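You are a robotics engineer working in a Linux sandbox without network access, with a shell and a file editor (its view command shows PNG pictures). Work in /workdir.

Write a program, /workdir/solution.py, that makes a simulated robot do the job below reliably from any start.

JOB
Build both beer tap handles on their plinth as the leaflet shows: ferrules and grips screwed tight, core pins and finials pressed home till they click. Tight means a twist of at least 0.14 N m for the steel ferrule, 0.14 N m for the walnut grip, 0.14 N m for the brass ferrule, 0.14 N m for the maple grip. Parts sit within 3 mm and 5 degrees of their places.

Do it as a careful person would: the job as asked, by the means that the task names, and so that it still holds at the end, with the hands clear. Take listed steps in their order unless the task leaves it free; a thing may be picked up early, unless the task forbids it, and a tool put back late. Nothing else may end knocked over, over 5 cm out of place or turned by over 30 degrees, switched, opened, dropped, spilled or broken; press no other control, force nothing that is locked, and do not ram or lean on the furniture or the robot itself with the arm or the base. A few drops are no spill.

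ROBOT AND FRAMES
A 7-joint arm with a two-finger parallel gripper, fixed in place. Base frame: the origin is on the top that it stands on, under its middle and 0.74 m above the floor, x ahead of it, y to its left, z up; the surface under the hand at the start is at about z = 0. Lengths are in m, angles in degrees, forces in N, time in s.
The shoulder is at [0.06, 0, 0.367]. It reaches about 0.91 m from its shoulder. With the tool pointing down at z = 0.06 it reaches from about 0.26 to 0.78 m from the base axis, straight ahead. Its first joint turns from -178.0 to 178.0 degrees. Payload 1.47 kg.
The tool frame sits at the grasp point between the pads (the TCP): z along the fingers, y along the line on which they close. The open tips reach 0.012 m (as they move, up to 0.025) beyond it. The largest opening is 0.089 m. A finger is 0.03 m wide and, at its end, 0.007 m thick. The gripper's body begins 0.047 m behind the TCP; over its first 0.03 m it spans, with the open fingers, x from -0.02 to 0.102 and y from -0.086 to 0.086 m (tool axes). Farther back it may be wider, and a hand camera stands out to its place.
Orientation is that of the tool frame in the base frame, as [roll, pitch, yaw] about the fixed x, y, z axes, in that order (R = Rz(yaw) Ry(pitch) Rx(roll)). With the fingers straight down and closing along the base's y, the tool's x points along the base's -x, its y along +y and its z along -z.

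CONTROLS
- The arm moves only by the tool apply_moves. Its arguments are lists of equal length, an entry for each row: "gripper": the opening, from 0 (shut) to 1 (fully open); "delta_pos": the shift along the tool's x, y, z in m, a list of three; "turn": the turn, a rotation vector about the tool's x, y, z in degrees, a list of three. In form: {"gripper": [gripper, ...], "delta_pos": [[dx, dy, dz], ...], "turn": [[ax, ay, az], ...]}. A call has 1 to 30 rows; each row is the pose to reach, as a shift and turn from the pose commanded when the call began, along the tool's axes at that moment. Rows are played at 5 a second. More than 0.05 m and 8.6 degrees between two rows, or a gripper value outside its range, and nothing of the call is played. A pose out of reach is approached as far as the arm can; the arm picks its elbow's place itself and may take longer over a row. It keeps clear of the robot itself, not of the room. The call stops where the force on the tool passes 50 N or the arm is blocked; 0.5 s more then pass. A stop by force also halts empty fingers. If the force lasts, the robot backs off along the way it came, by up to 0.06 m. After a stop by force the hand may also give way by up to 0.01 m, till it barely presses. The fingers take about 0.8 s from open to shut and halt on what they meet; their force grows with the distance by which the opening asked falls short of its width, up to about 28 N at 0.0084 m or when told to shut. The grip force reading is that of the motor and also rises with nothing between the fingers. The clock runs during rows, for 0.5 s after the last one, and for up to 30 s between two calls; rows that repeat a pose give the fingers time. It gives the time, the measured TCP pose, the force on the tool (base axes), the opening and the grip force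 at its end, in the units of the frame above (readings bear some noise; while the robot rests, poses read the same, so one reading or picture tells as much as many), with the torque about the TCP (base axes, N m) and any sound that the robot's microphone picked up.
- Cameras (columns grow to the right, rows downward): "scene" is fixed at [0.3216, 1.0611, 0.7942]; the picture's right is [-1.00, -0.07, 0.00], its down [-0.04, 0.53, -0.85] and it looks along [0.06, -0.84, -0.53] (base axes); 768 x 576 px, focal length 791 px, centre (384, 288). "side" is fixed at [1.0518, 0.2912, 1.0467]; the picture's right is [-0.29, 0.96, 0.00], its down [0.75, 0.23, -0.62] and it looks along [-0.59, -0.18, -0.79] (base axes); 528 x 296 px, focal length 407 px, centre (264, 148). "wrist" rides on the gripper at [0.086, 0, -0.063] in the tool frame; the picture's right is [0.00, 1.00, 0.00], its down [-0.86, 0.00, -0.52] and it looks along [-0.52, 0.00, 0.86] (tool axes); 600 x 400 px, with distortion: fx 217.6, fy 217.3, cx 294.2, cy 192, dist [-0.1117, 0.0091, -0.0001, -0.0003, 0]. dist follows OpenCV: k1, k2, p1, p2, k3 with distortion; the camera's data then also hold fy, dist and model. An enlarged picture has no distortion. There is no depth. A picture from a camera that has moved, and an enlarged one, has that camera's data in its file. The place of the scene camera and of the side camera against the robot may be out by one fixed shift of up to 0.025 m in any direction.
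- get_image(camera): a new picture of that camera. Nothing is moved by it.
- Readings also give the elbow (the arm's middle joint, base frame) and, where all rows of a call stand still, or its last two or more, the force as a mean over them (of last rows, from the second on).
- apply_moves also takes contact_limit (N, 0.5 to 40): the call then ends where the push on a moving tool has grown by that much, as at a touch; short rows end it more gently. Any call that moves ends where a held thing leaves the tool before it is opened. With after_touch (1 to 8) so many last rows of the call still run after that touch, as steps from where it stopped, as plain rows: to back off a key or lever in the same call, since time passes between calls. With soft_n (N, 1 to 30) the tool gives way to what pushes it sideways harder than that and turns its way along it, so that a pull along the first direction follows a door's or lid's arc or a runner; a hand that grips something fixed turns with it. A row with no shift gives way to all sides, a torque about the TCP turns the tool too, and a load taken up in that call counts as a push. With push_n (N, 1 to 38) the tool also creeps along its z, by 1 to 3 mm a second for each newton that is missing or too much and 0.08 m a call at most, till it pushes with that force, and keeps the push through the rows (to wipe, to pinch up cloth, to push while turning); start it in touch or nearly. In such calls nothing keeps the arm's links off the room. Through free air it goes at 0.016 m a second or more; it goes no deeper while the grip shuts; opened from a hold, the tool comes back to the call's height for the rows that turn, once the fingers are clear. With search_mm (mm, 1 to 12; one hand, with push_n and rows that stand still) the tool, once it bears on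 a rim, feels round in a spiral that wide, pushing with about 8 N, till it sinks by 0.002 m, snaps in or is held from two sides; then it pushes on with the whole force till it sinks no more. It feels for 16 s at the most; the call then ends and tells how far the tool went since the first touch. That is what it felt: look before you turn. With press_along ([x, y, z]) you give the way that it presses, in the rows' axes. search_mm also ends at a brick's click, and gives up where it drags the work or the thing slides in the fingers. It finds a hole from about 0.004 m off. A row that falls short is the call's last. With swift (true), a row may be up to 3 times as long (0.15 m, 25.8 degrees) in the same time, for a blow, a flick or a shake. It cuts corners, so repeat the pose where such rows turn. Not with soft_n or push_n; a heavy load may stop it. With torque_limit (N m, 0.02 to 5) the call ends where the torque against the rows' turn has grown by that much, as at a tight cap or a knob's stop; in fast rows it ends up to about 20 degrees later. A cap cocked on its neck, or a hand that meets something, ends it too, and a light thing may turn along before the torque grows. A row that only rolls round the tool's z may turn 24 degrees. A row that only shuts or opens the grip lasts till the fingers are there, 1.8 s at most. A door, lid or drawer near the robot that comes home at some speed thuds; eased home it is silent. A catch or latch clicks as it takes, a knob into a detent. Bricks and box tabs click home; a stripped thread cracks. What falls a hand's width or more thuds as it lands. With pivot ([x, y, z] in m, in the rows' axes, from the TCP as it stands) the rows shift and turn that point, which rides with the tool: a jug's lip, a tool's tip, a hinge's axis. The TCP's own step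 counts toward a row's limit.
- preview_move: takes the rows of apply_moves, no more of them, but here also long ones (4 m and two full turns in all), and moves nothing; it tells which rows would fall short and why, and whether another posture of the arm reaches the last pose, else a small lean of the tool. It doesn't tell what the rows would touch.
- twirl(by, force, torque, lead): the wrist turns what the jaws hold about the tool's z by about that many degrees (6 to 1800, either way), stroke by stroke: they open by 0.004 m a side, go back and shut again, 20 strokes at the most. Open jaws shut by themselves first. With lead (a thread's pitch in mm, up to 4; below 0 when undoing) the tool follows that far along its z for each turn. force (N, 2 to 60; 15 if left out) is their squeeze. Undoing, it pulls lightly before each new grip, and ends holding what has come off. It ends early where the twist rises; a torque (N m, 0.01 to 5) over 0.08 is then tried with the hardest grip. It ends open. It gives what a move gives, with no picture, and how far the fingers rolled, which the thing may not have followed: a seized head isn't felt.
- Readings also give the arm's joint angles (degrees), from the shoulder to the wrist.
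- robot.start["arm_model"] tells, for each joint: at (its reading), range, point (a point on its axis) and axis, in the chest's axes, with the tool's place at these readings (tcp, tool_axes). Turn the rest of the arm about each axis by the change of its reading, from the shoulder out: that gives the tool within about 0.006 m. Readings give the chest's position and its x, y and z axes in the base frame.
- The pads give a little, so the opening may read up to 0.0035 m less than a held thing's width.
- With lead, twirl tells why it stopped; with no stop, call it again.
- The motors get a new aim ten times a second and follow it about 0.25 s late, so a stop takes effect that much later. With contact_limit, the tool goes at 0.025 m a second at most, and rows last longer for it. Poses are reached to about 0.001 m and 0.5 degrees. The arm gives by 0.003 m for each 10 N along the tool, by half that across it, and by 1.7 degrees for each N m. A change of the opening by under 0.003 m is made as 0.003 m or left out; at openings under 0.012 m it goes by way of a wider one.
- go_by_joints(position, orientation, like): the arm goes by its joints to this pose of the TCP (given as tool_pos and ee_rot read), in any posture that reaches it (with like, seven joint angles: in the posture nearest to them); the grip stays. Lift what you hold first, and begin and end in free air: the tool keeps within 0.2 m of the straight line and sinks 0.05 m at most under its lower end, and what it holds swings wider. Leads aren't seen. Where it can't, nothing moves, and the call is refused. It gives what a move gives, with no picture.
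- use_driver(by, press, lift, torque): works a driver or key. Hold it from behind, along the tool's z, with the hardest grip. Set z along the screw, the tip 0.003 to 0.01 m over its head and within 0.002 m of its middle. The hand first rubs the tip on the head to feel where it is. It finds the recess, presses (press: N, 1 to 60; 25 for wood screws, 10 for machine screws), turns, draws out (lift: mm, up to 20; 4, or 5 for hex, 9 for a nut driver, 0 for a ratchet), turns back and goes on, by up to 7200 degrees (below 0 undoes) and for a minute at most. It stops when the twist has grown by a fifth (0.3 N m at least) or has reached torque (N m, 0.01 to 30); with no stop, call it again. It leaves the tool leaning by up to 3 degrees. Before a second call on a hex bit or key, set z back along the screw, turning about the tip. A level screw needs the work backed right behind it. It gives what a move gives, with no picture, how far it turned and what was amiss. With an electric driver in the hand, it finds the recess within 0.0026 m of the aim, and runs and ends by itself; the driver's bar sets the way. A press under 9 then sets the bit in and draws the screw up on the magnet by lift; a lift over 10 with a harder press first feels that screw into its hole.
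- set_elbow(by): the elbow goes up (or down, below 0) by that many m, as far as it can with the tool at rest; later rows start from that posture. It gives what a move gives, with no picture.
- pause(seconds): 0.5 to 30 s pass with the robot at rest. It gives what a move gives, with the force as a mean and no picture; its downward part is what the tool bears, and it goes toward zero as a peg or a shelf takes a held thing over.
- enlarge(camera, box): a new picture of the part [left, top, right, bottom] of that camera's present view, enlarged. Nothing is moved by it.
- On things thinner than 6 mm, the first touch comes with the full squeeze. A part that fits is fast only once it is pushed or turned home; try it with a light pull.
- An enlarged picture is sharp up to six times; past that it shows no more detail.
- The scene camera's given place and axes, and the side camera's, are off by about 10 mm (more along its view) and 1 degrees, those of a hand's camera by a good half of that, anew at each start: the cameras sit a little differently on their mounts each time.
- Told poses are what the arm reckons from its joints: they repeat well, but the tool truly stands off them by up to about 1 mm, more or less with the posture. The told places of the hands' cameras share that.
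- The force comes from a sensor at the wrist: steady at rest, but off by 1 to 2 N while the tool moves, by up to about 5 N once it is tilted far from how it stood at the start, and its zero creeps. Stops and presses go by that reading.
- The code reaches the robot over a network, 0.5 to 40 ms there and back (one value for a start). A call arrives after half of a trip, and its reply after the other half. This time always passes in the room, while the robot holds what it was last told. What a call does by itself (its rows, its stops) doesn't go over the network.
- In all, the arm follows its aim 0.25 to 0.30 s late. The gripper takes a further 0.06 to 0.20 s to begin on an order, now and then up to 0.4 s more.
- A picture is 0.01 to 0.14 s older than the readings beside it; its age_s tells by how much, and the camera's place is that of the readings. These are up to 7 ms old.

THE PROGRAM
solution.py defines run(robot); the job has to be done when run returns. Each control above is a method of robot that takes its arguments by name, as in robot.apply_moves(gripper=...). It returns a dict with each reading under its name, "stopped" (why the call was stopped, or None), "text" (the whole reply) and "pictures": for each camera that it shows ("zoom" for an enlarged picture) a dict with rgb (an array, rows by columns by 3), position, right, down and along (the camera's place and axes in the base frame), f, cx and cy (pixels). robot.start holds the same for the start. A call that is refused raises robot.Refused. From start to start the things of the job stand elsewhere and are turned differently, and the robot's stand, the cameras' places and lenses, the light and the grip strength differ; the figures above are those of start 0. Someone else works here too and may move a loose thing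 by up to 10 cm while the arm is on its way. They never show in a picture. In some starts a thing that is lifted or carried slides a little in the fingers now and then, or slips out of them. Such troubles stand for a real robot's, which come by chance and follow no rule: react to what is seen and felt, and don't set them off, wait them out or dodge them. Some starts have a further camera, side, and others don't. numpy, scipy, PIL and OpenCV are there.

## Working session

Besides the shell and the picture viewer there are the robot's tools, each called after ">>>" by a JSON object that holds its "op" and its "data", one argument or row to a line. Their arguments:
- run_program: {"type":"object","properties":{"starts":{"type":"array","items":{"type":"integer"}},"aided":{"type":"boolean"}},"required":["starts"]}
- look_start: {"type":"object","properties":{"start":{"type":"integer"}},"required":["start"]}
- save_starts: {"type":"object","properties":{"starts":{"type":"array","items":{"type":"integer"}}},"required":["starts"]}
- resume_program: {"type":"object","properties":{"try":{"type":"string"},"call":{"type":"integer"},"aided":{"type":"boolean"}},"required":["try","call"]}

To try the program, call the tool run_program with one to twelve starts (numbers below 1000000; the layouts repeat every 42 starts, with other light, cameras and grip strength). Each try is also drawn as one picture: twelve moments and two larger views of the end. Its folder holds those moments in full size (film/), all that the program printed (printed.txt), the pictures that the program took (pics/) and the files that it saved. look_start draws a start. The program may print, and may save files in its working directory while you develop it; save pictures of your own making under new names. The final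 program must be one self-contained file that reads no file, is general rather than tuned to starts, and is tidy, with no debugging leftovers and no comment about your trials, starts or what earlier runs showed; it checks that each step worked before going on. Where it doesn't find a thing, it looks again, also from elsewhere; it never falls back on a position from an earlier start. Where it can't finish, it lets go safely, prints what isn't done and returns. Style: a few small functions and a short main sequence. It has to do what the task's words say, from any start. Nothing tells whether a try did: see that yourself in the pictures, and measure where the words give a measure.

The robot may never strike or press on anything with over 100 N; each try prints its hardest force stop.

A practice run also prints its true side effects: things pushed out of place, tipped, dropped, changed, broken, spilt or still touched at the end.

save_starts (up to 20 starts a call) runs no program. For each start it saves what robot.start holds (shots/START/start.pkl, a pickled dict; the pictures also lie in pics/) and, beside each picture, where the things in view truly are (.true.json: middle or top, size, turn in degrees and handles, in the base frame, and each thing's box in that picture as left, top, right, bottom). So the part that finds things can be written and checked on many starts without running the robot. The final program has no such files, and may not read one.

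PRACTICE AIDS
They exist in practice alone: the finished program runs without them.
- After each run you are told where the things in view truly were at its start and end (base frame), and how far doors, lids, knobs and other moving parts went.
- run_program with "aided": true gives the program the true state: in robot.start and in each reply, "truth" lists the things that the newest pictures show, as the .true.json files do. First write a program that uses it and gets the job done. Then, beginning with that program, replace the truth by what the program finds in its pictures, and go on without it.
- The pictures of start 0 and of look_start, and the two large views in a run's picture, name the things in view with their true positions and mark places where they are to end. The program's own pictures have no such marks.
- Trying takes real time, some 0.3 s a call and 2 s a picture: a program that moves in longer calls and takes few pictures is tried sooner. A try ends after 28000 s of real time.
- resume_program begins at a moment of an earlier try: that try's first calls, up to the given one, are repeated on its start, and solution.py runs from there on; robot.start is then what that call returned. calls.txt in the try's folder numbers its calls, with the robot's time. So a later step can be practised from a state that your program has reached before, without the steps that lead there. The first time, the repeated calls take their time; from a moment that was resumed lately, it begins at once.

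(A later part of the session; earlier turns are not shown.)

```bash
cd /workdir && cat src/d_view.py src/e_arm.py src/f_room.py
```

```text
# ---------------------------------------------------------------- pictures

class View:
    """An enlarged (distortion-free) picture of the hand camera; mount is the camera's error, shared by all views."""

    def __init__(self, picture, mount):
        axes = np.column_stack([picture["right"], picture["down"], picture["along"]])
        self.told_axes, self.told_eye = Rotation.from_matrix(axes).as_matrix(), np.array(picture["position"])
        self.mount, self.f = mount, picture["f"]
        self.middle = np.array([picture["cx"], picture["cy"]]) - 0.5
        self.size = np.array(picture["rgb"].shape[1::-1])
        red, green, blue = np.log(picture["rgb"].astype(np.float32) + 12).transpose(2, 0, 1)
        self.tones = cv2.GaussianBlur(np.dstack([(red + 2 * green + blue) / 4, red - green, blue - green]), (0, 0), 0.9)
        dx, dy = (cv2.Sobel(self.tones, cv2.CV_32F, *order) / 8 for order in ((1, 0), (0, 1)))
        power = np.sum(dx * dx + dy * dy, axis=2)
        self.faint = max(0.012, 2.5 * float(np.sqrt(np.median(power))))
        doubled = np.dstack([np.sum(dx * dx - dy * dy, axis=2), 2 * np.sum(dx * dy, axis=2)])
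        across = np.arctan2(doubled[..., 1], doubled[..., 0]) / 2
        step = np.dstack([np.cos(across), np.sin(across)])
        pixels = np.dstack(np.meshgrid(*map(np.arange, self.size)))
        crest = (power >= self.read(power, pixels + step)) & (power > self.read(power, pixels - step))
        self.crests = doubled * (crest / (power + self.faint ** 2))[..., None].astype(np.float32)
        self.blur, self.spread = None, None

    @property
    def axes(self):
        return self.told_axes @ Rotation.from_rotvec(self.mount[:3]).as_matrix()

    @property
    def eye(self):
        return self.told_eye + self.told_axes @ self.mount[3:]

    def project(self, points):
        local = (points - self.eye) @ self.axes
        return self.middle + self.f * local[..., :2] / np.maximum(local[..., 2:], 0.01)

    def pixel_size(self, point):
        return max((point - self.eye) @ self.axes[:, 2], 0.01) / self.f

    def shows(self, pixels, margin=2):
        return np.all((pixels > margin) & (pixels < self.size - 1 - margin), axis=-1)

    @staticmethod
    def read(image, pixels):
        flat = pixels.reshape(-1, 2).astype(np.float32)
        flat = np.pad(flat, ((0, -len(flat) % 512), (0, 0))).reshape(-1, 512, 2)
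        values = cv2.remap(image, flat, None, cv2.INTER_LINEAR)
        return values.reshape(-1, *image.shape[2:])[:pixels.size // 2].reshape(pixels.shape[:-1] + image.shape[2:])

    def edges(self, blur):
        """Edge directions as doubled angles, of length 1 on a clear edge and spread over blur pixels."""
        blur = max(1.0, round(2 * blur) / 2)
        if blur != self.blur:
            spread = cv2.GaussianBlur(self.crests, (0, 0), blur) * (2.5 * blur)
            self.blur, self.spread = blur, spread / np.maximum(cv2.magnitude(*cv2.split(spread)), 1)[..., None]
        return self.spread

    def outline(self, shape, rotation, place):
        """The shape's outline: points, their unit normals in the picture, and which lie on the silhouette."""
        point, tangent, outward = (v @ rotation.T for v in shape.outline((self.eye - place) @ rotation))
        pixel, along, out = self.project(place + point + MM * np.array([0 * point, tangent, outward]))
        normal = unit(along - pixel)[:, ::-1] * [1, -1]
        normal *= np.where(np.sum(normal * (out - pixel), axis=1) < 0, -1, 1)[:, None]
        return place + point, normal, outward.any(axis=1)

    def edge_match(self, pixels, normals, blur):
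        doubled = np.column_stack([normals[:, 0] ** 2 - normals[:, 1] ** 2, 2 * normals[:, 0] * normals[:, 1]])
        return np.einsum("...nk,nk->...n", self.read(self.edges(blur), pixels), doubled.astype(np.float32))

    def edge_offsets(self, pixels, normals, reach):
        """How far along each normal the likeliest edge lies, in pixels, and how clear it is."""
        steps = span(reach + 2, 1)
        lanes = np.array([-1.5, 0, 1.5])[:, None, None, None] * (normals[:, ::-1] * [1, -1])[:, None]
        tones = self.read(self.tones, pixels[:, None] + steps[:, None] * normals[:, None] + lanes).mean(0)
        slope = norm(tones[:, 2:] - tones[:, :-2], axis=2) / 2
        before, here, after = slope[:, :-2], slope[:, 1:-1], slope[:, 2:]
        offset = steps[2:-2] + (before - after) / np.minimum(2 * (before - 2 * here + after), -1e-9)
        clear = here / (here + 1.5 * self.faint) * ((here >= before) & (here > after) & (here > 0.4 * self.faint))
        best = np.arange(len(pixels)), np.argmax(clear * np.exp(-(steps[2:-2] / reach) ** 2), axis=1)
        return offset[best] * (clear[best] > 0), clear[best]


# ---------------------------------------------------------------- fitting shapes to pictures

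class Thing:
    """A shape at a pose; freedom holds, as rows, the turns and shifts that a fit may give it."""

    def __init__(self, name, shape, place, rotation, freedom=np.eye(6)):
        self.name, self.shape, self.place, self.rotation, self.freedom = name, shape, place, rotation, freedom
        self.score = self.evidence = 0.0

    @property
    def axis(self):
        return self.rotation[:, 2]

    def at(self, local):
        return self.place + local @ self.rotation.T

    def covers(self, points):
        return self.shape.inside((points - self.place) @ self.rotation)


ON_BENCH = np.eye(6)[[2, 3, 4]]


def edge_equations(thing, view, slip, reach):
    """Linear equations that draw the outline onto the edges; columns: thing's twist, mount's twist, view's slip."""
    points, normals, _ = view.outline(thing.shape, thing.rotation, thing.place)
    pixels, size = view.project(points) + slip * view.f, view.pixel_size(thing.place)
    reach = max(reach / size, 1.5)
    seen = view.shows(pixels, reach + 3)
    if seen.sum() < 10:
        return np.zeros((0, 14)), np.zeros(0)
    points, normals = points[seen], normals[seen]
    offset, clear = view.edge_offsets(pixels[seen], normals, reach)
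    local = (points - view.eye) @ view.axes
    pull = np.column_stack([normals, -np.sum(normals * local[:, :2], axis=1) / local[:, 2]]) / local[:, 2:]
    world = pull @ view.axes.T
    rows = np.hstack([np.cross(points - thing.place, world), world, -np.cross(local, pull), -pull, normals]) * view.f
    weight = np.sqrt(clear / (1 + (3 * offset / reach) ** 2)) / max(reach, 2)
    return rows * weight[:, None], offset * weight


def best_slip(thing, view, reach):
    """The shift of the whole outline, up to reach (m), that lays it best on the picture's edges."""
    points, normals, _ = view.outline(thing.shape, thing.rotation, thing.place)
    size = view.pixel_size(thing.place)
    shifts = grid(*[span(reach, reach / 12)] * 2) / size
    match = view.edge_match(view.project(points[::2]) + shifts[:, None], normals[::2], reach / 12 / size)
    return shifts[match.sum(1).argmax()] / view.f


def fit(things, views, reaches, calibrate=False, astray=0):
    """Move the things (and, if asked, the camera's mount) till their outlines lie on the pictures' edges.

    With astray, each picture may at first show the first thing that far (m) from where it is expected.
    """
    starts = np.cumsum([6 + 2 * len(views)] + [len(thing.freedom) for thing in things])
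    slips = np.array([best_slip(things[0], view, astray) if astray else (0.0, 0.0) for view in views])
    mount = views[0].mount
    prior = np.r_[np.array([0.01, 0.01, 0.01, 0.007, 0.007, 0.012]) * (1 if calibrate else 1e-5), np.full(slips.size, 0.0015)] ** -2
    for reach in reaches:
        matrix = np.diag(np.r_[prior, np.concatenate([t.freedom ** 2 @ ([20] * 3 + [2e4] * 3) for t in things])])
        target = np.r_[-prior * np.r_[mount * calibrate, slips.ravel()], np.zeros(starts[-1] - starts[0])]
        for (i, thing), (k, view) in itertools.product(enumerate(things), enumerate(views)):
            rows, offsets = edge_equations(thing, view, slips[k], reach * MM)
            rows = np.hstack([rows[:, :6] @ thing.freedom.T, rows[:, 6:]])
            columns = np.r_[starts[i]:starts[i + 1], 0:6, 6 + 2 * k, 7 + 2 * k]
            matrix[np.ix_(columns, columns)] += rows.T @ rows
            target[columns] += rows.T @ offsets
        step = np.linalg.solve(matrix, target)
        mount += step[:6] * calibrate
        slips += step[6:starts[0]].reshape(-1, 2)
        for i, thing in enumerate(things):
            twist = step[starts[i]:starts[i + 1]] @ thing.freedom
            thing.rotation = Rotation.from_rotvec(twist[:3]).as_matrix() @ thing.rotation
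            thing.place = thing.place + twist[3:]
    for thing in things:
        match = np.concatenate([outline_match(thing, *pair) for pair in zip(views, slips)] + [[0]])
        thing.score, thing.evidence = match.mean(), np.sum(match - 0.3) / len(views)
    return slips


def outline_match(thing, view, slip):
    points, normals, _ = view.outline(thing.shape, thing.rotation, thing.place)
    pixels = view.project(points) + slip * view.f
    return view.edge_match(pixels, normals, 0.5 * MM / view.pixel_size(thing.place))[view.shows(pixels)]


def search(shape, views, rotations, places, blur, samples=60):
    """How well the outline matches the pictures' edges, for each rotation (rows) and place to rest on (columns)."""
    middle = places.mean(0)
    total, count = np.zeros((2, len(rotations), len(places)))
    for view, (i, rotation) in itertools.product(views, enumerate(rotations)):
        points, normals, _ = view.outline(shape, rotation, middle + shape.rest(rotation) * Z)
        some = np.linspace(0, len(points) - 1, samples).astype(int)
        pixels = view.project(points[some] - middle + places[:, None])
        total[i] += view.edge_match(pixels, normals[some], blur / view.pixel_size(middle)).sum(1)
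        count[i] += view.shows(pixels).sum(1)
    return total / (count + samples / 4)

# ---------------------------------------------------------------- the arm

SHOULDER = np.array([0.06, 0, 0.367])
OPEN = 0.0888
CAMERA = np.array([0.086, 0, -0.063])


def down(yaw, tilt=0):
    """Fingers down with the camera side toward yaw; a positive tilt raises that side."""
    return turn(Z, yaw) @ np.diag([1.0, -1, -1]) @ turn(Y, tilt)


def polar(place):
    return heading(place - SHOULDER), norm((place - SHOULDER)[:2])


def from_polar(bearing, radius, height):
    return SHOULDER * [1, 1, 0] + radius * level(bearing) + height * Z


def rotation_vector(rotation):
    return Rotation.from_matrix(rotation).as_rotvec(degrees=True)


def lean_and_roll(place, rotation):
    """A tool orientation as a lean of the fingers and a roll of the wrist, seen from the arm's bearing."""
    own = turn(Z, -polar(place)[0]) @ rotation
    lean = unit(np.cross(-Z, own[:, 2])) * angle(-Z, own[:, 2])
    return lean, heading(Rotation.from_rotvec(-lean, degrees=True).apply(own[:, 0]))


def arc(start, goal, wrist=0):
    """Poses from start to goal that go round the shoulder and never roll the last joint (now at wrist) past its stop."""
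    ends = np.array([np.hstack([*polar(place), place[2], *lean_and_roll(place, rotation)])
                     for place, rotation in (start, goal)])
    ends[0, 6] -= 360 * round((ends[0, 6] + wrist) / 360)
    change = ends[1] - ends[0]
    length = norm([np.radians(change[0]) * ends[:, 1].max(), *change[1:3]])
    count = int(max(length / 0.04, (abs(change[0] + change[6]) + norm(change[3:6])) / 8)) + 1
    return [(from_polar(*v[:3]), turn(Z, v[0]) @ Rotation.from_rotvec(v[3:6], degrees=True).as_matrix() @ down(v[6]))
            for v in np.linspace(*ends, count + 1)[1:]]


def line(start, goal, step=0.04):
    """Poses along the straight way from start to goal."""
    twist = rotation_vector(start[1].T @ goal[1])
    count = int(max(norm(goal[0] - start[0]) / step, norm(twist) / 8)) + 1
    return [(start[0] + share * (goal[0] - start[0]), start[1] @ turn(unit(twist), share * norm(twist)))
            for share in np.arange(1, count + 1) / count]


def camera_frame(point, place, rotation):
    return ((point - place) @ rotation - CAMERA) @ turn(Y, -31.1) @ turn(Z, 90)


class Trouble(Exception):
    """A step did not go as it should."""


class Arm:
    def __init__(self, robot):
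        self.robot, self.state = robot, robot.start
        self.opening, self.clicks = min(robot.start["grip_width"], OPEN), 0
        self.lens, self.mount = robot.start["pictures"]["wrist"], np.zeros(6)

    @property
    def place(self):
        return np.array(self.state["tool_pos"])

    @property
    def rotation(self):
        return Rotation.from_euler("xyz", self.state["ee_rot"], degrees=True).as_matrix()

    @property
    def pose(self):
        return self.place, self.rotation

    @property
    def width(self):
        return self.state["grip_width"]

    @property
    def joints(self):
        return self.state["joint angles"]

    def call(self, control, **arguments):
        self.state = getattr(self.robot, control)(**arguments)
        self.clicks += any(sound in str(self.state.get("heard")) for sound in ("snap", "click"))
        return self.state

    def rows(self, poses):
        place, rotation = self.pose
        return {"gripper": [float(np.clip(self.opening / OPEN, 0, 1))] * len(poses),
                "delta_pos": [((p - place) @ rotation).tolist() for p, _ in poses],
                "turn": [rotation_vector(rotation.T @ r).tolist() for _, r in poses]}

    def follow(self, poses, **options):
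        """Play the poses in calls of a length and a total turn that the robot takes; ends at a stop."""
        for first in range(0, len(poses), 20):
            if self.call("apply_moves", **self.rows(poses[first:first + 20]), **options)["stopped"]:
                break
        return self.state

    def can_follow(self, poses):
        """Whether the robot foresees no row falling short; a preview takes few rows, but long ones."""
        stride = len(poses) // 30 + 1
        with contextlib.suppress(self.robot.Refused):
            return not self.robot.preview_move(**self.rows(poses[::-stride][::-1])).get("would fall short")

    def move(self, place, rotation=None, step=0.04, **options):
        return self.follow(line(self.pose, (place, self.rotation if rotation is None else rotation), step), **options)

    def grip(self, opening):
        self.opening = opening
        return self.follow([self.pose])

    def picture(self, point, half):
        """An enlarged picture of the hand camera that reaches half (m) above and below the point."""
        lens, local = self.lens, camera_frame(point, *self.pose)
        flat = np.clip(local[:2] / max(local[2], 0.01), -1.6, 1.6)
        pixel = [lens["cx"], lens["cy"]] + lens["f"] * flat * np.polyval([*lens["dist"][1::-1], 1], flat @ flat)
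        reach = np.clip(lens["f"] * half / norm(local), 34, 190) * np.array([1.5, 1])
        pixel = np.clip(pixel, reach, lens["rgb"].shape[1::-1] - reach)
        box = np.r_[pixel - reach, pixel + reach].tolist()
        return View(self.robot.enlarge(camera="wrist", box=box)["pictures"]["zoom"], self.mount)


# ---------------------------------------------------------------- keeping clear

def tip_reach(width):
    """How far the fingertips stand beyond the TCP at this opening."""
    return np.sqrt(0.055 ** 2 - (0.0355 - (OPEN - width) / 2) ** 2) - 0.030


def hand_boxes(opening, width):
    """One half (y > 0) of the hand, over its stroke from opening to width and drawn out backward along its way in.

    Each row holds a low corner, a high corner and the room that this piece needs besides.
    """
    inner, outer, tips = width / 2, opening / 2, tip_reach(width)
    return np.array([(-0.015, inner, -0.3, 0.015, outer + 0.007, tips, 0),
                     (-0.015, inner, -0.3, 0.015, outer + 0.014, tips - 0.011, 0),
                     (-0.016, inner, -0.3, 0.016, outer + 0.028, tips - 0.036, 0.002),
                     (-0.020, 0, -0.3, 0.020, max(outer + 0.042, 0.055), -0.035, 0.002),
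                     (0, 0, -0.3, 0.104, 0.027, -0.047, 0.004),
                     (-0.040, 0, -0.3, 0.040, 0.055, -0.075, 0.003),
                     (-0.062, 0, -0.3, 0.050, 0.025, -0.088, 0.003),
                     (-0.050, 0, -0.3, 0.050, 0.050, -0.130, 0.006)])


def box_corners(boxes):
    return np.concatenate([grid(box[[0, 3]], [-box[4], box[4]], box[[2, 5]]) for box in boxes])


def wrist_of(place, rotation):
    """The middle of the wrist; its joint lies 0.076 m off the tool's axis, to any side."""
    return place - 0.246 * rotation[:, 2]


def stretch(place, rotation):
    """How far the wrist joint is from the shoulder."""
    local = (wrist_of(place, rotation) - SHOULDER) @ rotation
    return np.hypot(norm(local[:2]) - 0.076, local[2])


def within_reach(place, rotation):
    return 0.15 < stretch(place, rotation) < 0.635 and polar(wrist_of(place, rotation))[1] > 0.19


def segment_distance(points, start, end):
    share = np.clip((points - start) @ (end - start) / max(norm(end - start) ** 2, 1e-9), 0, 1)
    return norm(points - start - share[:, None] * (end - start), axis=1)


class Room:
    """What the hand has to keep clear of: the things, the bench and the walls behind and beside the plinth."""

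    def __init__(self, things):
        self.plinth = next((thing for thing in things if thing.shape is PLINTH), None)
        self.points = np.concatenate([thing.at(thing.shape.surface) for thing in things])
        self.tall = self.points[self.points[:, 2] > 0.045][::3]

    def wall_gap(self, points):
        if self.plinth is None:
            return 1.0
        return np.min([0.53, 0.33] - ((points - self.plinth.place) @ self.plinth.rotation)[:, :2])

    def arm_gap(self, place, rotation):
        wrist = wrist_of(place, rotation)
        out, length = unit(wrist - SHOULDER), np.clip(stretch(place, rotation), 0.1, 0.64)
        rise = np.degrees(np.arccos(np.clip((length ** 2 - 0.0344) / (0.596 * length), -1, 1)))
        elbow = SHOULDER + 0.298 * turn(unit(np.cross(out, Z)), rise) @ out
        tall = np.vstack([self.tall, wrist * [1, 1, 0]])
        along = (tall - wrist) @ rotation[:, 2]
        across = norm(tall - wrist - along[:, None] * rotation[:, 2], axis=1)
        return min(np.hypot(np.maximum(across - 0.076, 0), along).min() - 0.055,
                   segment_distance(tall, wrist, elbow).min() - 0.07)

    def gap(self, place, rotation, boxes, enough=0.03):
        """The least distance between the arm at this pose and anything in the room, up to enough."""
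        corners = place + box_corners(boxes) @ rotation.T
        near = np.all((self.points > corners.min(0) - enough) & (self.points < corners.max(0) + enough), axis=1)
        local = (self.points[near] - place) @ rotation
        local[:, 1] = abs(local[:, 1])
        outside = np.maximum(np.maximum(boxes[:, None, :3] - local, local - boxes[:, None, 3:6]), 0)
        gaps = np.sqrt(np.einsum("bnk,bnk->bn", outside, outside).min(axis=1, initial=1))
        gaps = np.minimum(gaps, corners[:, 2].reshape(len(boxes), -1).min(axis=1) + 0.002) - boxes[:, 6]
        return min(gaps.min(), self.wall_gap(corners), self.arm_gap(place, rotation), enough)

    def hides(self, point, eye, radius):
        above = self.tall[self.tall[:, 2] > point[2] + 0.04]
        return bool((segment_distance(above, point, eye) < radius).any())
```

```bash
cd /workdir && cat src/g_travel.py src/h_find.py
```

```text
# ---------------------------------------------------------------- getting about

class Job:
    """The arm, and where everything was last seen."""

    def __init__(self, robot):
        self.arm = Arm(robot)
        self.things = {"stand": Thing("stand", STAND, np.zeros(3), np.eye(3))}
        self.studs, self.grey = {}, np.zeros(3)
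        self.held = None
        self.left_at, self.fastened, self.mounted = {}, set(), []

    def room(self, *without):
        return Room([thing for name, thing in self.things.items() if name not in without])

    def boxes(self):
        """The hand as it is now, with a box round what it holds."""
        if self.held is None:
            return hand_boxes(self.arm.opening, self.arm.opening)
        load = self.held.at(self.held.shape.surface)
        box = [load[:, 0].min(), 0, load[:, 2].min(), *abs(load[:, :2]).max(0), load[:, 2].max(), 0]
        return np.vstack([hand_boxes(self.arm.width, self.arm.width), box])


# A route's first pose is in free air; the others are to be reached from there.
Route = collections.namedtuple("Route", "cost poses choice", defaults=[None])


def by_cost(routes, surcharge):
    """The routes from the cheapest on; the surcharge, slow to work out, is asked for no more of them than need be."""
    waiting = []
    for i, route in enumerate(sorted(routes, key=lambda route: route.cost)):
        while waiting and waiting[0][0] <= route.cost:
            yield heapq.heappop(waiting)[2]
        cost = route.cost + surcharge(route)
        if cost < np.inf:
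            heapq.heappush(waiting, (cost, i, route._replace(cost=cost)))
    yield from (route for _, _, route in sorted(waiting))


def crowding(room, poses, boxes, wanted):
    """The surcharge for poses that have less room than wanted; infinite where they touch or are out of reach."""
    gap = wanted
    for pose in sorted(poses, key=lambda pose: pose[0][2]):
        gap = min(gap, room.gap(*pose, boxes, wanted) if within_reach(*pose) else 0)
        if gap < MM:
            return np.inf
    return 2.5 * (1 - gap / wanted) ** 2


def raised(pose, height):
    """The pose lifted to at least this height, and drawn to where the arm reaches it with ease."""
    (bearing, radius), height = polar(pose[0]), max(height, pose[0][2])
    radii = sorted(np.r_[radius, np.arange(0.2, 0.8, 0.02)], key=lambda other: abs(other - radius))
    places = (from_polar(bearing, other, height) for other in radii if other >= 0.2)
    return next((place for place in places if within_reach(place, pose[1])), pose[0]), pose[1]


def way_to(job, goal):
    """Poses up, across and down to the goal, no higher than the things in between call for."""
    room, boxes, start, best = job.room(), job.boxes(), job.arm.pose, (-np.inf, None)
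    for height in np.arange(0.11, 0.46, 0.03):
        first, last = raised(start, height), raised(goal, height)
        across = [raised(pose, 0) for pose in arc(first, last, job.arm.joints[6])]
        up, downward = line(start, first), line(last, goal)
        gap = min(min(room.gap(*pose, boxes) for pose in across),
                  min(room.gap(*pose, boxes) for pose in up + downward) + 0.027)
        if gap > best[0] + MM:
            corners = up + [first] + across + [last] + downward
            best = gap, [pose for pair in zip([start] + corners, corners) for pose in line(*pair, step=0.049)]
        if gap > 0.029:
            break
    return best[1]


def unwind(job):
    """Bring the joints back to their plain posture, high over the bench."""
    arm = job.arm
    middle = polar(job.things["plinth"].place)[0] if "plinth" in job.things else polar(arm.place)[0]
    for bearing in (middle, middle + 25, middle - 25):
        place, rotation = from_polar(bearing, 0.45, 0.42), down(bearing)
        arm.follow(way_to(job, (place, rotation)))
        with contextlib.suppress(arm.robot.Refused):
            return arm.call("go_by_joints", position=place.tolist(), orientation=[180, 0, float(bearing)],
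                            like=[float(bearing), 0, 0, 105, 0, 75, 0])


def alike(a, b):
    return norm(a[0] - b[0]) < 0.06 and norm(rotation_vector(a[1].T @ b[1])) < 20


def first_feasible(job, routes, tried, tries):
    """The first of the routes that the arm can follow from its present posture, and the way to its beginning."""
    for route in routes:
        if not any(alike(route.poses[0], other.poses[0]) for other in tried):
            way = way_to(job, route.poses[0])
            if job.arm.can_follow(way + route.poses[1:]):
                return route, way
            tried.append(route)
            if len(tried) >= tries:
                break


def enter(job, routes, tolerance=4 * MM):
    """Go to the beginning of the first route that the arm can follow, and return that route."""
    arm, routes, tried = job.arm, iter(routes), []
    found = first_feasible(job, routes, tried, 3)
    if not found and tried:
        unwind(job)
        found = first_feasible(job, itertools.chain(tried, routes), [], 25)
    if not found:
        raise Trouble("no way to get the hand there")
    route, way = found
    if arm.follow(way)["stopped"]:
        raise Trouble("stopped on the way: " + arm.state["stopped"])
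    if tolerance < 0.01:
        arm.move(*route.poses[0])
    if norm(arm.place - route.poses[0][0]) > tolerance:
        raise Trouble("the arm fell short")
    return route


def travel(job, goal, tolerance):
    enter(job, [Route(0, [goal])], tolerance)


def view_poses(point, height, lean):
    """Tool poses, all round a point, from which the hand camera sees it clear of the fingers."""
    for direction in range(0, 360, 20):
        bearing, radius = polar(point + (height - point[2]) * np.tan(np.radians(lean)) * level(direction))
        eye = from_polar(bearing, np.clip(radius, 0.345, 0.76), height)
        wanted = np.degrees(np.arctan2((point - eye) @ level(bearing), height - point[2])) + 15
        for tilt in np.arange(np.clip(wanted, -5, 35), -6, -5):
            place, rotation = eye - down(bearing, tilt) @ CAMERA, down(bearing, tilt)
            if polar(wrist_of(place, rotation))[1] > 0.26:
                across, downward, depth = camera_frame(point, place, rotation)
                if -0.7 < downward / depth < 0.08 and abs(across / depth) < 1 and within_reach(place, rotation):
                    yield place, rotation
                break


def look(job, point, half, count=2, height=0.38, lean=25):
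    """Pictures of a point from several sides, as far apart as can be."""
    room, views, sights = job.room(), [], []
    poses = [pose for pose in view_poses(point, height, lean) if room.gap(*pose, job.boxes()) > 0.029]
    eyes = [place + rotation @ CAMERA for place, rotation in poses]
    hidden = [room.hides(point, eye, min(half / 2, 0.03)) for eye in eyes]
    left = list(range(len(poses)))
    while left and len(views) < count:
        best = max(left, key=lambda i: min([angle(eyes[i] - point, sight) for sight in sights] + [2 * lean])
                   - 25 * norm(poses[i][0] - job.arm.place) - 40 * hidden[i])
        left.remove(best)
        with contextlib.suppress(Trouble):
            travel(job, poses[best], 0.05)
            views.append(job.arm.picture(point, half))
            sights.append(eyes[best] - point)
    if not views:
        raise Trouble("no place to look from")
    return views


# ---------------------------------------------------------------- finding the plinth, racks and leaflet

def best_poses(shape, views, rotations, places, blur, count=1, apart=0.05):
    """The best matches of a search that lie apart from each other, as (rotation, place)."""
    scores = search(shape, views, rotations, places, blur)
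    best, found = scores.max(0), []
    for _ in range(count):
        j = best.argmax()
        rotation = rotations[scores[:, j].argmax()]
        found.append((rotation, places[j] + shape.rest(rotation) * Z))
        best[norm(places - places[j], axis=1) < apart] = -1
    return found


def fixture(name, shape, views, rotations, places, count=1):
    """The best fit of a thing that stands flat on the bench."""
    things = [Thing(name, shape, place, rotation, ON_BENCH)
              for rotation, place in best_poses(shape, views, rotations, places, 6 * MM, count)]
    for thing in things:
        fit([thing], views, [10, 10, 7, 7, 5, 5, 3, 3])
    return max(things, key=lambda thing: thing.score)


def plinth_and_mount(rough, views, depth):
    """Fit both, supposing at first that the camera sits this much farther along its view than it is told."""
    plinth = Thing("plinth", PLINTH, rough.place, rough.rotation, ON_BENCH)
    views[0].mount[:] = [0, 0, 0, 0, 0, depth]
    fit([plinth], views, [4, 4, 3, 3, 2, 2, 1.5, 1.5], calibrate=True, astray=0.024)
    return plinth, views[0].mount.copy()


def find_plinth(job):
    """Find the plinth from high up, then measure it, and the hand camera's mount with it, from close by."""
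    arm, scene = job.arm, job.arm.robot.start["pictures"]["scene"]
    aim = polar(scene["position"] - np.array(scene["along"]) * scene["position"][2] / scene["along"][2])[0]
    arm.opening = OPEN
    arm.move(*raised(arm.pose, 0.4))
    for bearing in aim + np.array([0, 15, -15]):
        travel(job, (from_polar(bearing, 0.37, 0.50), down(bearing, 9)), 0.2)
        middle = from_polar(bearing, 0.34, 0)
        overview = [arm.picture(middle + side * level(bearing + 90), 0.3) for side in (-0.15, 0.15)]
        places = middle + grid(span(0.24, 0.007), span(0.33, 0.007), [0]) @ turn(Z, bearing).T
        plinth = fixture("plinth", PLINTH, overview, turn(Z, np.arange(0, 180, 5)), places, 5)
        views = look(job, plinth.place, 0.12, 3, 0.42)
        plinth, arm.mount[:] = max((plinth_and_mount(plinth, views, depth) for depth in span(0.02, 0.01)),
                                   key=lambda pair: pair[0].score)
        if plinth.score > 0.4:
            if (plinth.place - SHOULDER) @ plinth.rotation[:, 1] < 0:
                plinth.rotation = plinth.rotation @ turn(Z, 180)
            job.things["plinth"] = plinth
            return overview, views
        arm.mount[:] = 0
    raise Trouble("the plinth was not found")


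def find_fixtures(job, views):
    plinth = job.things["plinth"]
    places = grid(span(0.11, 0.008), span(0.11, 0.008), [0])
    turns = turn(Z, span(40, 4)) @ plinth.rotation
    for name, side in (("steel rack", -1), ("brass rack", 1)):
        job.things[name] = fixture(name, RACK, views, turns, plinth.at(places + [side * 0.24, 0, 0]), 3)
    leaflet = fixture("leaflet", LEAFLET, views, turns @ turn(X, -30), plinth.at(places + [0, 0.18, 0.005]), 3)
    job.things["leaflet"] = leaflet
    job.things["leaflet foot"] = Thing("leaflet foot", LEAFLET_FOOT, leaflet.place * [1, 1, 0], leaflet.rotation @ turn(X, 30))


def calibrate(job, views):
    """Close pictures of the plinth with the wrist rolled far to each side fix the camera's mount."""
    plinth = job.things["plinth"]
    bearing, radius = polar(plinth.place)
    for roll in (-110, 0, 110):
        poses = [(from_polar(bearing, max(radius, 0.24), height), down(bearing + roll)) for height in (0.17, 0.22, 0.3, 0.36)]
        travel(job, next((pose for pose in poses if job.room().gap(*pose, job.boxes()) > 0.029), poses[-1]), 0.05)
        views = views + [job.arm.picture(plinth.place + 0.02 * Z, 0.11)]
    fit([plinth], views, [4, 4, 3, 3, 2, 2] + [1.5] * 6 + [1] * 4, calibrate=True, astray=0.012)


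def tell_studs(job, views):
    """The brass stud is the one whose disc has less blue in it."""
    studs = job.things["plinth"].at(np.outer([-1, 1], X) * STUD_OFFSET)
    disc = 0.011 * level(np.arange(0, 360, 20)) + 0.024 * Z
    blue = [np.median([view.read(view.tones, view.project(stud + disc))[:, 2] for view in views]) for stud in studs]
    job.studs = dict(zip(("brass", "steel"), studs[np.argsort(blue)]))


def survey_views(job, spread, lean):
    """Pictures of the whole work area, each piece of it from three sides."""
    views = []
    for u, v in ((-0.28, -0.17), (-0.28, 0.1), (0, 0.07), (0.28, 0.1), (0.28, -0.17), (0, -0.17)):
        bearing, radius = polar(job.things["plinth"].at(spread * np.array([u, v, 0])))
        with contextlib.suppress(Trouble):
            views += look(job, from_polar(bearing, max(radius, 0.17), 0.015), 0.2 * spread, 3, 0.45, lean)
    return views
```

```bash
cd /workdir && cat src/i_parts.py src/j_stock.py
```

```text
# ---------------------------------------------------------------- finding the parts

TUMBLING, STANDING = np.eye(6), np.eye(6)[3:]


def axes_round(tilts, step):
    """Rotations whose z has one of these tilts, about step degrees apart."""
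    return np.array([frame_along(turn(Z, bearing) @ turn(Y, tilt) @ Z) for tilt in tilts
                     for bearing in np.linspace(0, 360, max(1, round(360 / step * np.sin(np.radians(tilt)))), False)])


def top_heights(job, points):
    """How high the bench, a rack or the plinth is at each point."""
    heights = np.zeros(len(points))
    for name, top in (("steel rack", 0.0135), ("brass rack", 0.0135), ("plinth", 0.022)):
        heights[job.things[name].covers(points * [1, 1, 0] + 0.01 * Z)] = top
    return heights


def resting_places(job, point, reach, step):
    """Places within reach of a point, at all heights at which a part may rest or lean there."""
    flat = grid(span(reach, step), span(reach, step), [0]) + point * [1, 1, 0]
    tops = top_heights(job, point + grid(span(reach + 0.025, 0.01), span(reach + 0.025, 0.01), [0]))
    return np.concatenate([flat + z * Z for z in np.linspace(tops.min(), tops.max(), round(np.ptp(tops) / 0.007) + 1)])


def hole_seen(thing, views):
    """The attitude that lays the hole in the part's foot on a dark spot in the pictures, or None."""
    rotations = axes_round(range(60, 181, 8), 8)
    rings = np.multiply.outer([0.003, 0.0072], level(np.arange(0, 360, 30))) - thing.shape.length / 2 * Z
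    points = thing.place + np.einsum("rij,abj->rabi", rotations, rings)
    total = np.zeros(len(rotations))
    for view in views:
        light, dark = np.quantile(view.read(view.tones, view.project(points))[..., 0], [0.75, 0.25], axis=2)
        total += (angle(rotations[:, :, 2], thing.place - view.eye) < 75) * (dark[:, 1] - light[:, 0] - 0.1)
    return rotations[total.argmax()] if total.max() > 0.25 else None


def measured(name, views, place, rotation, freedom):
    """The part fitted near this pose; a search in fine steps gets the fit off gleams and shadows."""
    thing = Thing(name, PARTS[name].shape, place, rotation, freedom)
    fit([thing], views, [3, 3, 2, 2])
    places = thing.place - thing.shape.rest(thing.rotation) * Z + grid(*[span(0.004, 0.001)] * 2, span(0.003, 0.0015))
    thing.place = best_poses(thing.shape, views, [thing.rotation], places, 0.7 * MM)[0][1]
    fit([thing], views, [2, 2, 1.5, 1.5, 1, 1])
    return thing


def pose_from(job, name, views, point, reach, guesses=6):
    """The likeliest pose of a part that rests within reach of the point, in any attitude; upright if in doubt."""
    shape = PARTS[name].shape
    tilts = (0, 22, 45, 68, 90, 112, 135, 158, 180)[:1 if shape is BALL else 5 if shape.two_faced else 9]
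    rotations, places = axes_round(tilts, min(15, 0.7 / shape.length)), resting_places(job, point, reach, 0.002)
    scores = search(shape, views, rotations, places, 1.3 * MM, 50)
    poses = [(places[j] + shape.rest(rotation) * Z, rotation) for j, rotation in zip(scores.argmax(1), rotations)]
    upright = measured(name, views, *poses[0], STANDING)
    if shape is BALL:
        rotation = hole_seen(upright, views)
        return upright if rotation is None else measured(name, views, upright.place, rotation, TUMBLING)
    best, things = scores.max(1), []
    while len(things) < guesses and best.max() > 0.7 * scores.max():
        i = best.argmax()
        best[angle(rotations[:, :, 2], rotations[i, :, 2]) < 21] = -1
        things.append(measured(name, views, *poses[i], TUMBLING))
    other = max(things + [upright], key=lambda thing: thing.evidence)
    return other if other.evidence > upright.evidence + 8 + 0.1 * abs(upright.evidence) else upright


def colour_misfit(name, tones):
    """How unlike the part these tones (lightness against the surroundings, and colour) are; 1 is about normal."""
    colour = np.array(PARTS[name].colour)
    return np.sum(((tones - colour) / np.r_[0.35, 0.06 + 0.12 * norm(colour[1:]) * np.ones(2)]) ** 2, axis=-1)


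def merit(job, thing, views):
    """How well both outline and colour fit."""
    ring, tones = level(np.arange(0, 360, 20))[:, :2], []
    for view in views:
        pixel, size = view.project(thing.place), view.pixel_size(thing.place)
        inner, outer = (np.median(view.read(view.tones, pixel + ring * radius / size), axis=0)
                        for radius in (min(0.008, thing.shape.radius / 2 + 0.001), 0.03))
        tones.append(inner - job.grey - [outer[0], 0, 0])
    return thing.score - 0.03 * colour_misfit(thing.name, np.median(tones, axis=0))


def open_ground(job, points):
    """Which points are on the bench and not taken up by the studs, the leaflet, the robot or a known part."""
    flat = points * [1, 1, 0]
    x, y, _ = ((flat - job.things["plinth"].place) @ job.things["plinth"].rotation).T
    free = (np.hypot(abs(x) - STUD_OFFSET, y) > 0.022) & (x < 0.52) & (y > -0.41) & (y < 0.32)
    free &= (norm(flat, axis=1) > 0.11) & ~job.things["leaflet foot"].covers(flat + MM * Z)
    for thing in (job.things[name] for name in PARTS if name in job.things):
        ends = thing.at(np.outer([-1, 1], Z) * max(thing.shape.length / 2 - 0.012, 0))
        free &= segment_distance(flat, *ends * [1, 1, 0]) > thing.shape.radius + 0.006
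    return free


def median_of_seen(values):
    """The median over the first axis, of those values that are not nan."""
    middle = np.maximum(np.isfinite(values).sum(0, keepdims=True) - 1, 0) // 2
    return np.nan_to_num(np.take_along_axis(np.sort(values, axis=0), middle, axis=0)[0])


class Survey:
    """Maps of a piece of the bench: its tones, and how surely something small stands at each point.

    A thing has edges that run all ways, and unlike a shadow it hides a different piece of the top from each view.
    """

    def __init__(self, job, views, middle, reach):
        steps = [span(half, 0.004) for half in reach]
        self.job, self.views, self.sheet = job, views, [len(row) for row in steps]
        self.points = middle * [1, 1, 0] + grid(*steps, [0]) @ job.things["plinth"].rotation.T
        self.points[:, 2] = top_heights(job, self.points)
        seen = np.array([self.sample(view) for view in views])
        looks = median_of_seen(seen)
        parallax = np.nansum(abs(seen[..., 4] - looks[:, 4]), axis=0) / (np.isfinite(seen[..., 4]).sum(0) + 0.5)
        self.tones, self.blob = looks[:, :3], looks[:, 3] * np.minimum(self.smooth(parallax) / 0.04, 1) ** 2

    def smooth(self, values):
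        return ndimage.gaussian_filter(values.reshape(self.sheet), 1.5).ravel()

    def sample(self, view):
        """For each point: three tones and the curved edges just above it, and the fine detail right at it."""
        size = view.eye[2] / view.f
        fine, middling, coarse = (functools.partial(cv2.GaussianBlur, ksize=(0, 0), sigmaX=width / size)
                                  for width in (0.002, 0.008, 0.025))
        clear = view.crests * norm(view.crests, axis=2, keepdims=True)
        curved = (middling(norm(clear, axis=2)) - norm(middling(clear), axis=2)) * np.float32(MM / size)
        tones, light = fine(view.tones), view.tones[..., 0]
        detail = view.read(tones[..., 0] - middling(light), view.project(self.points))
        tones[..., 0] -= coarse(light)
        pixels = view.project(self.points + 0.016 * Z)
        values = np.column_stack([view.read(np.dstack([tones, curved]), pixels), detail])
        return np.where(view.shows(pixels, 8)[:, None], values, np.float32("nan"))

    def spots(self, name, count=10):
        """Places where the part may be, the likeliest first."""
        shape, found = PARTS[name].shape, []
        tilts = (0,) if shape is BALL else (90,) if shape is PIN else (0, 90) if shape is GRIP else (0, 45, 90)
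        values = self.blob * open_ground(self.job, self.points)
        values *= self.smooth(np.exp(-colour_misfit(name, self.tones - self.job.grey) / 4))
        highest = values.max()
        while len(found) < count and values.max() > 0.1 * highest:
            peak, height = self.points[values.argmax()], values.max() / highest
            values[norm(self.points - peak, axis=1) < 0.025] = 0
            views = [view for view in self.views if view.shows(view.project(peak), 20)]
            views = sorted(views, key=lambda view: angle(view.eye - peak, Z))[:5]
            places = resting_places(self.job, peak, max(0.009, shape.length / 2 - 0.006), 0.003)
            scores = search(shape, views, axes_round(tilts, min(30, 1 / shape.length)), places, 2 * MM, 40).max(0)
            found.append((scores.max() + 0.1 * np.log(height), places[scores.argmax()] + 0.015 * Z))
        return [spot for _, spot in sorted(found, key=lambda pair: -pair[0])]


SEARCH_ORDER = ("steel pin", "brass pin", "red collar", "blue collar", "hop cone", "barrel", "walnut grip", "brass finial",
                "brass ferrule", "maple grip", "black collar", "white collar", "steel finial", "steel ferrule")
SURE, LIKELY = 0.4, 0.27


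def inspect(job, name, spot):
    """Look closely at a spot; returns the part, or the missing one of like colour, that fits best there."""
    views = look(job, spot, 0.04 + PARTS[name].shape.length / 2, 3)
    names = [other for other in PARTS if other not in job.things and colour_misfit(other, PARTS[name].colour) < 6]
    things = [pose_from(job, other, views, spot, 0.016) for other in names]
    for thing in things:
        taken = any(job.things[other].covers(thing.place) for other in PARTS if other in job.things)
        thing.merit = 0 if taken else merit(job, thing, views)
    return max(things, key=lambda thing: thing.merit)


def find_among(job, name, spots, enough):
    """Inspect spots till the part is surely found; failing that, settle for the best fit if it is good enough."""
    doubtful = []
    for spot in spots:
        with contextlib.suppress(Trouble):
            thing = inspect(job, name, spot)
            if thing.merit > SURE:
                job.things[thing.name] = thing
            elif thing.name == name and thing.merit > enough:
                doubtful.append(thing)
        if name in job.things:
            return
    if doubtful:
        job.things[name] = max(doubtful, key=lambda thing: thing.merit)


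def take_stock(job, spread, lean):
    """Survey the bench, and find every part whose place is not known."""
    views = survey_views(job, spread, lean)
    find_fixtures(job, views)
    survey = Survey(job, views, job.things["plinth"].at(-0.05 * Y), (0.52 * spread, 0.35))
    job.grey = np.median(survey.tones[survey.blob > 0], axis=0) * [0, 1, 1]
    for name in SEARCH_ORDER:
        if name not in job.things and PARTS[name].shape is PIN:
            racks = sorted(("steel", "brass"), key=lambda handle: handle != PARTS[name].handle)
            find_among(job, name, [job.things[rack + " rack"].at(PIN_HOLDER) for rack in racks], LIKELY)
        if name not in job.things:
            find_among(job, name, survey.spots(name)[:6], LIKELY)


def find(job, name):
    """Make sure that the part's place is known: look where it was left, then all over, then from elsewhere."""
    if name not in job.things and name in job.left_at:
        find_among(job, name, [job.left_at.pop(name)], LIKELY + 0.05)
    for spread, lean in ((1, 20), (1.3, 30)):
        if name not in job.things:
            take_stock(job, spread, lean)
    if name not in job.things:
        raise Trouble("it was not found")
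    return job.things[name]
```

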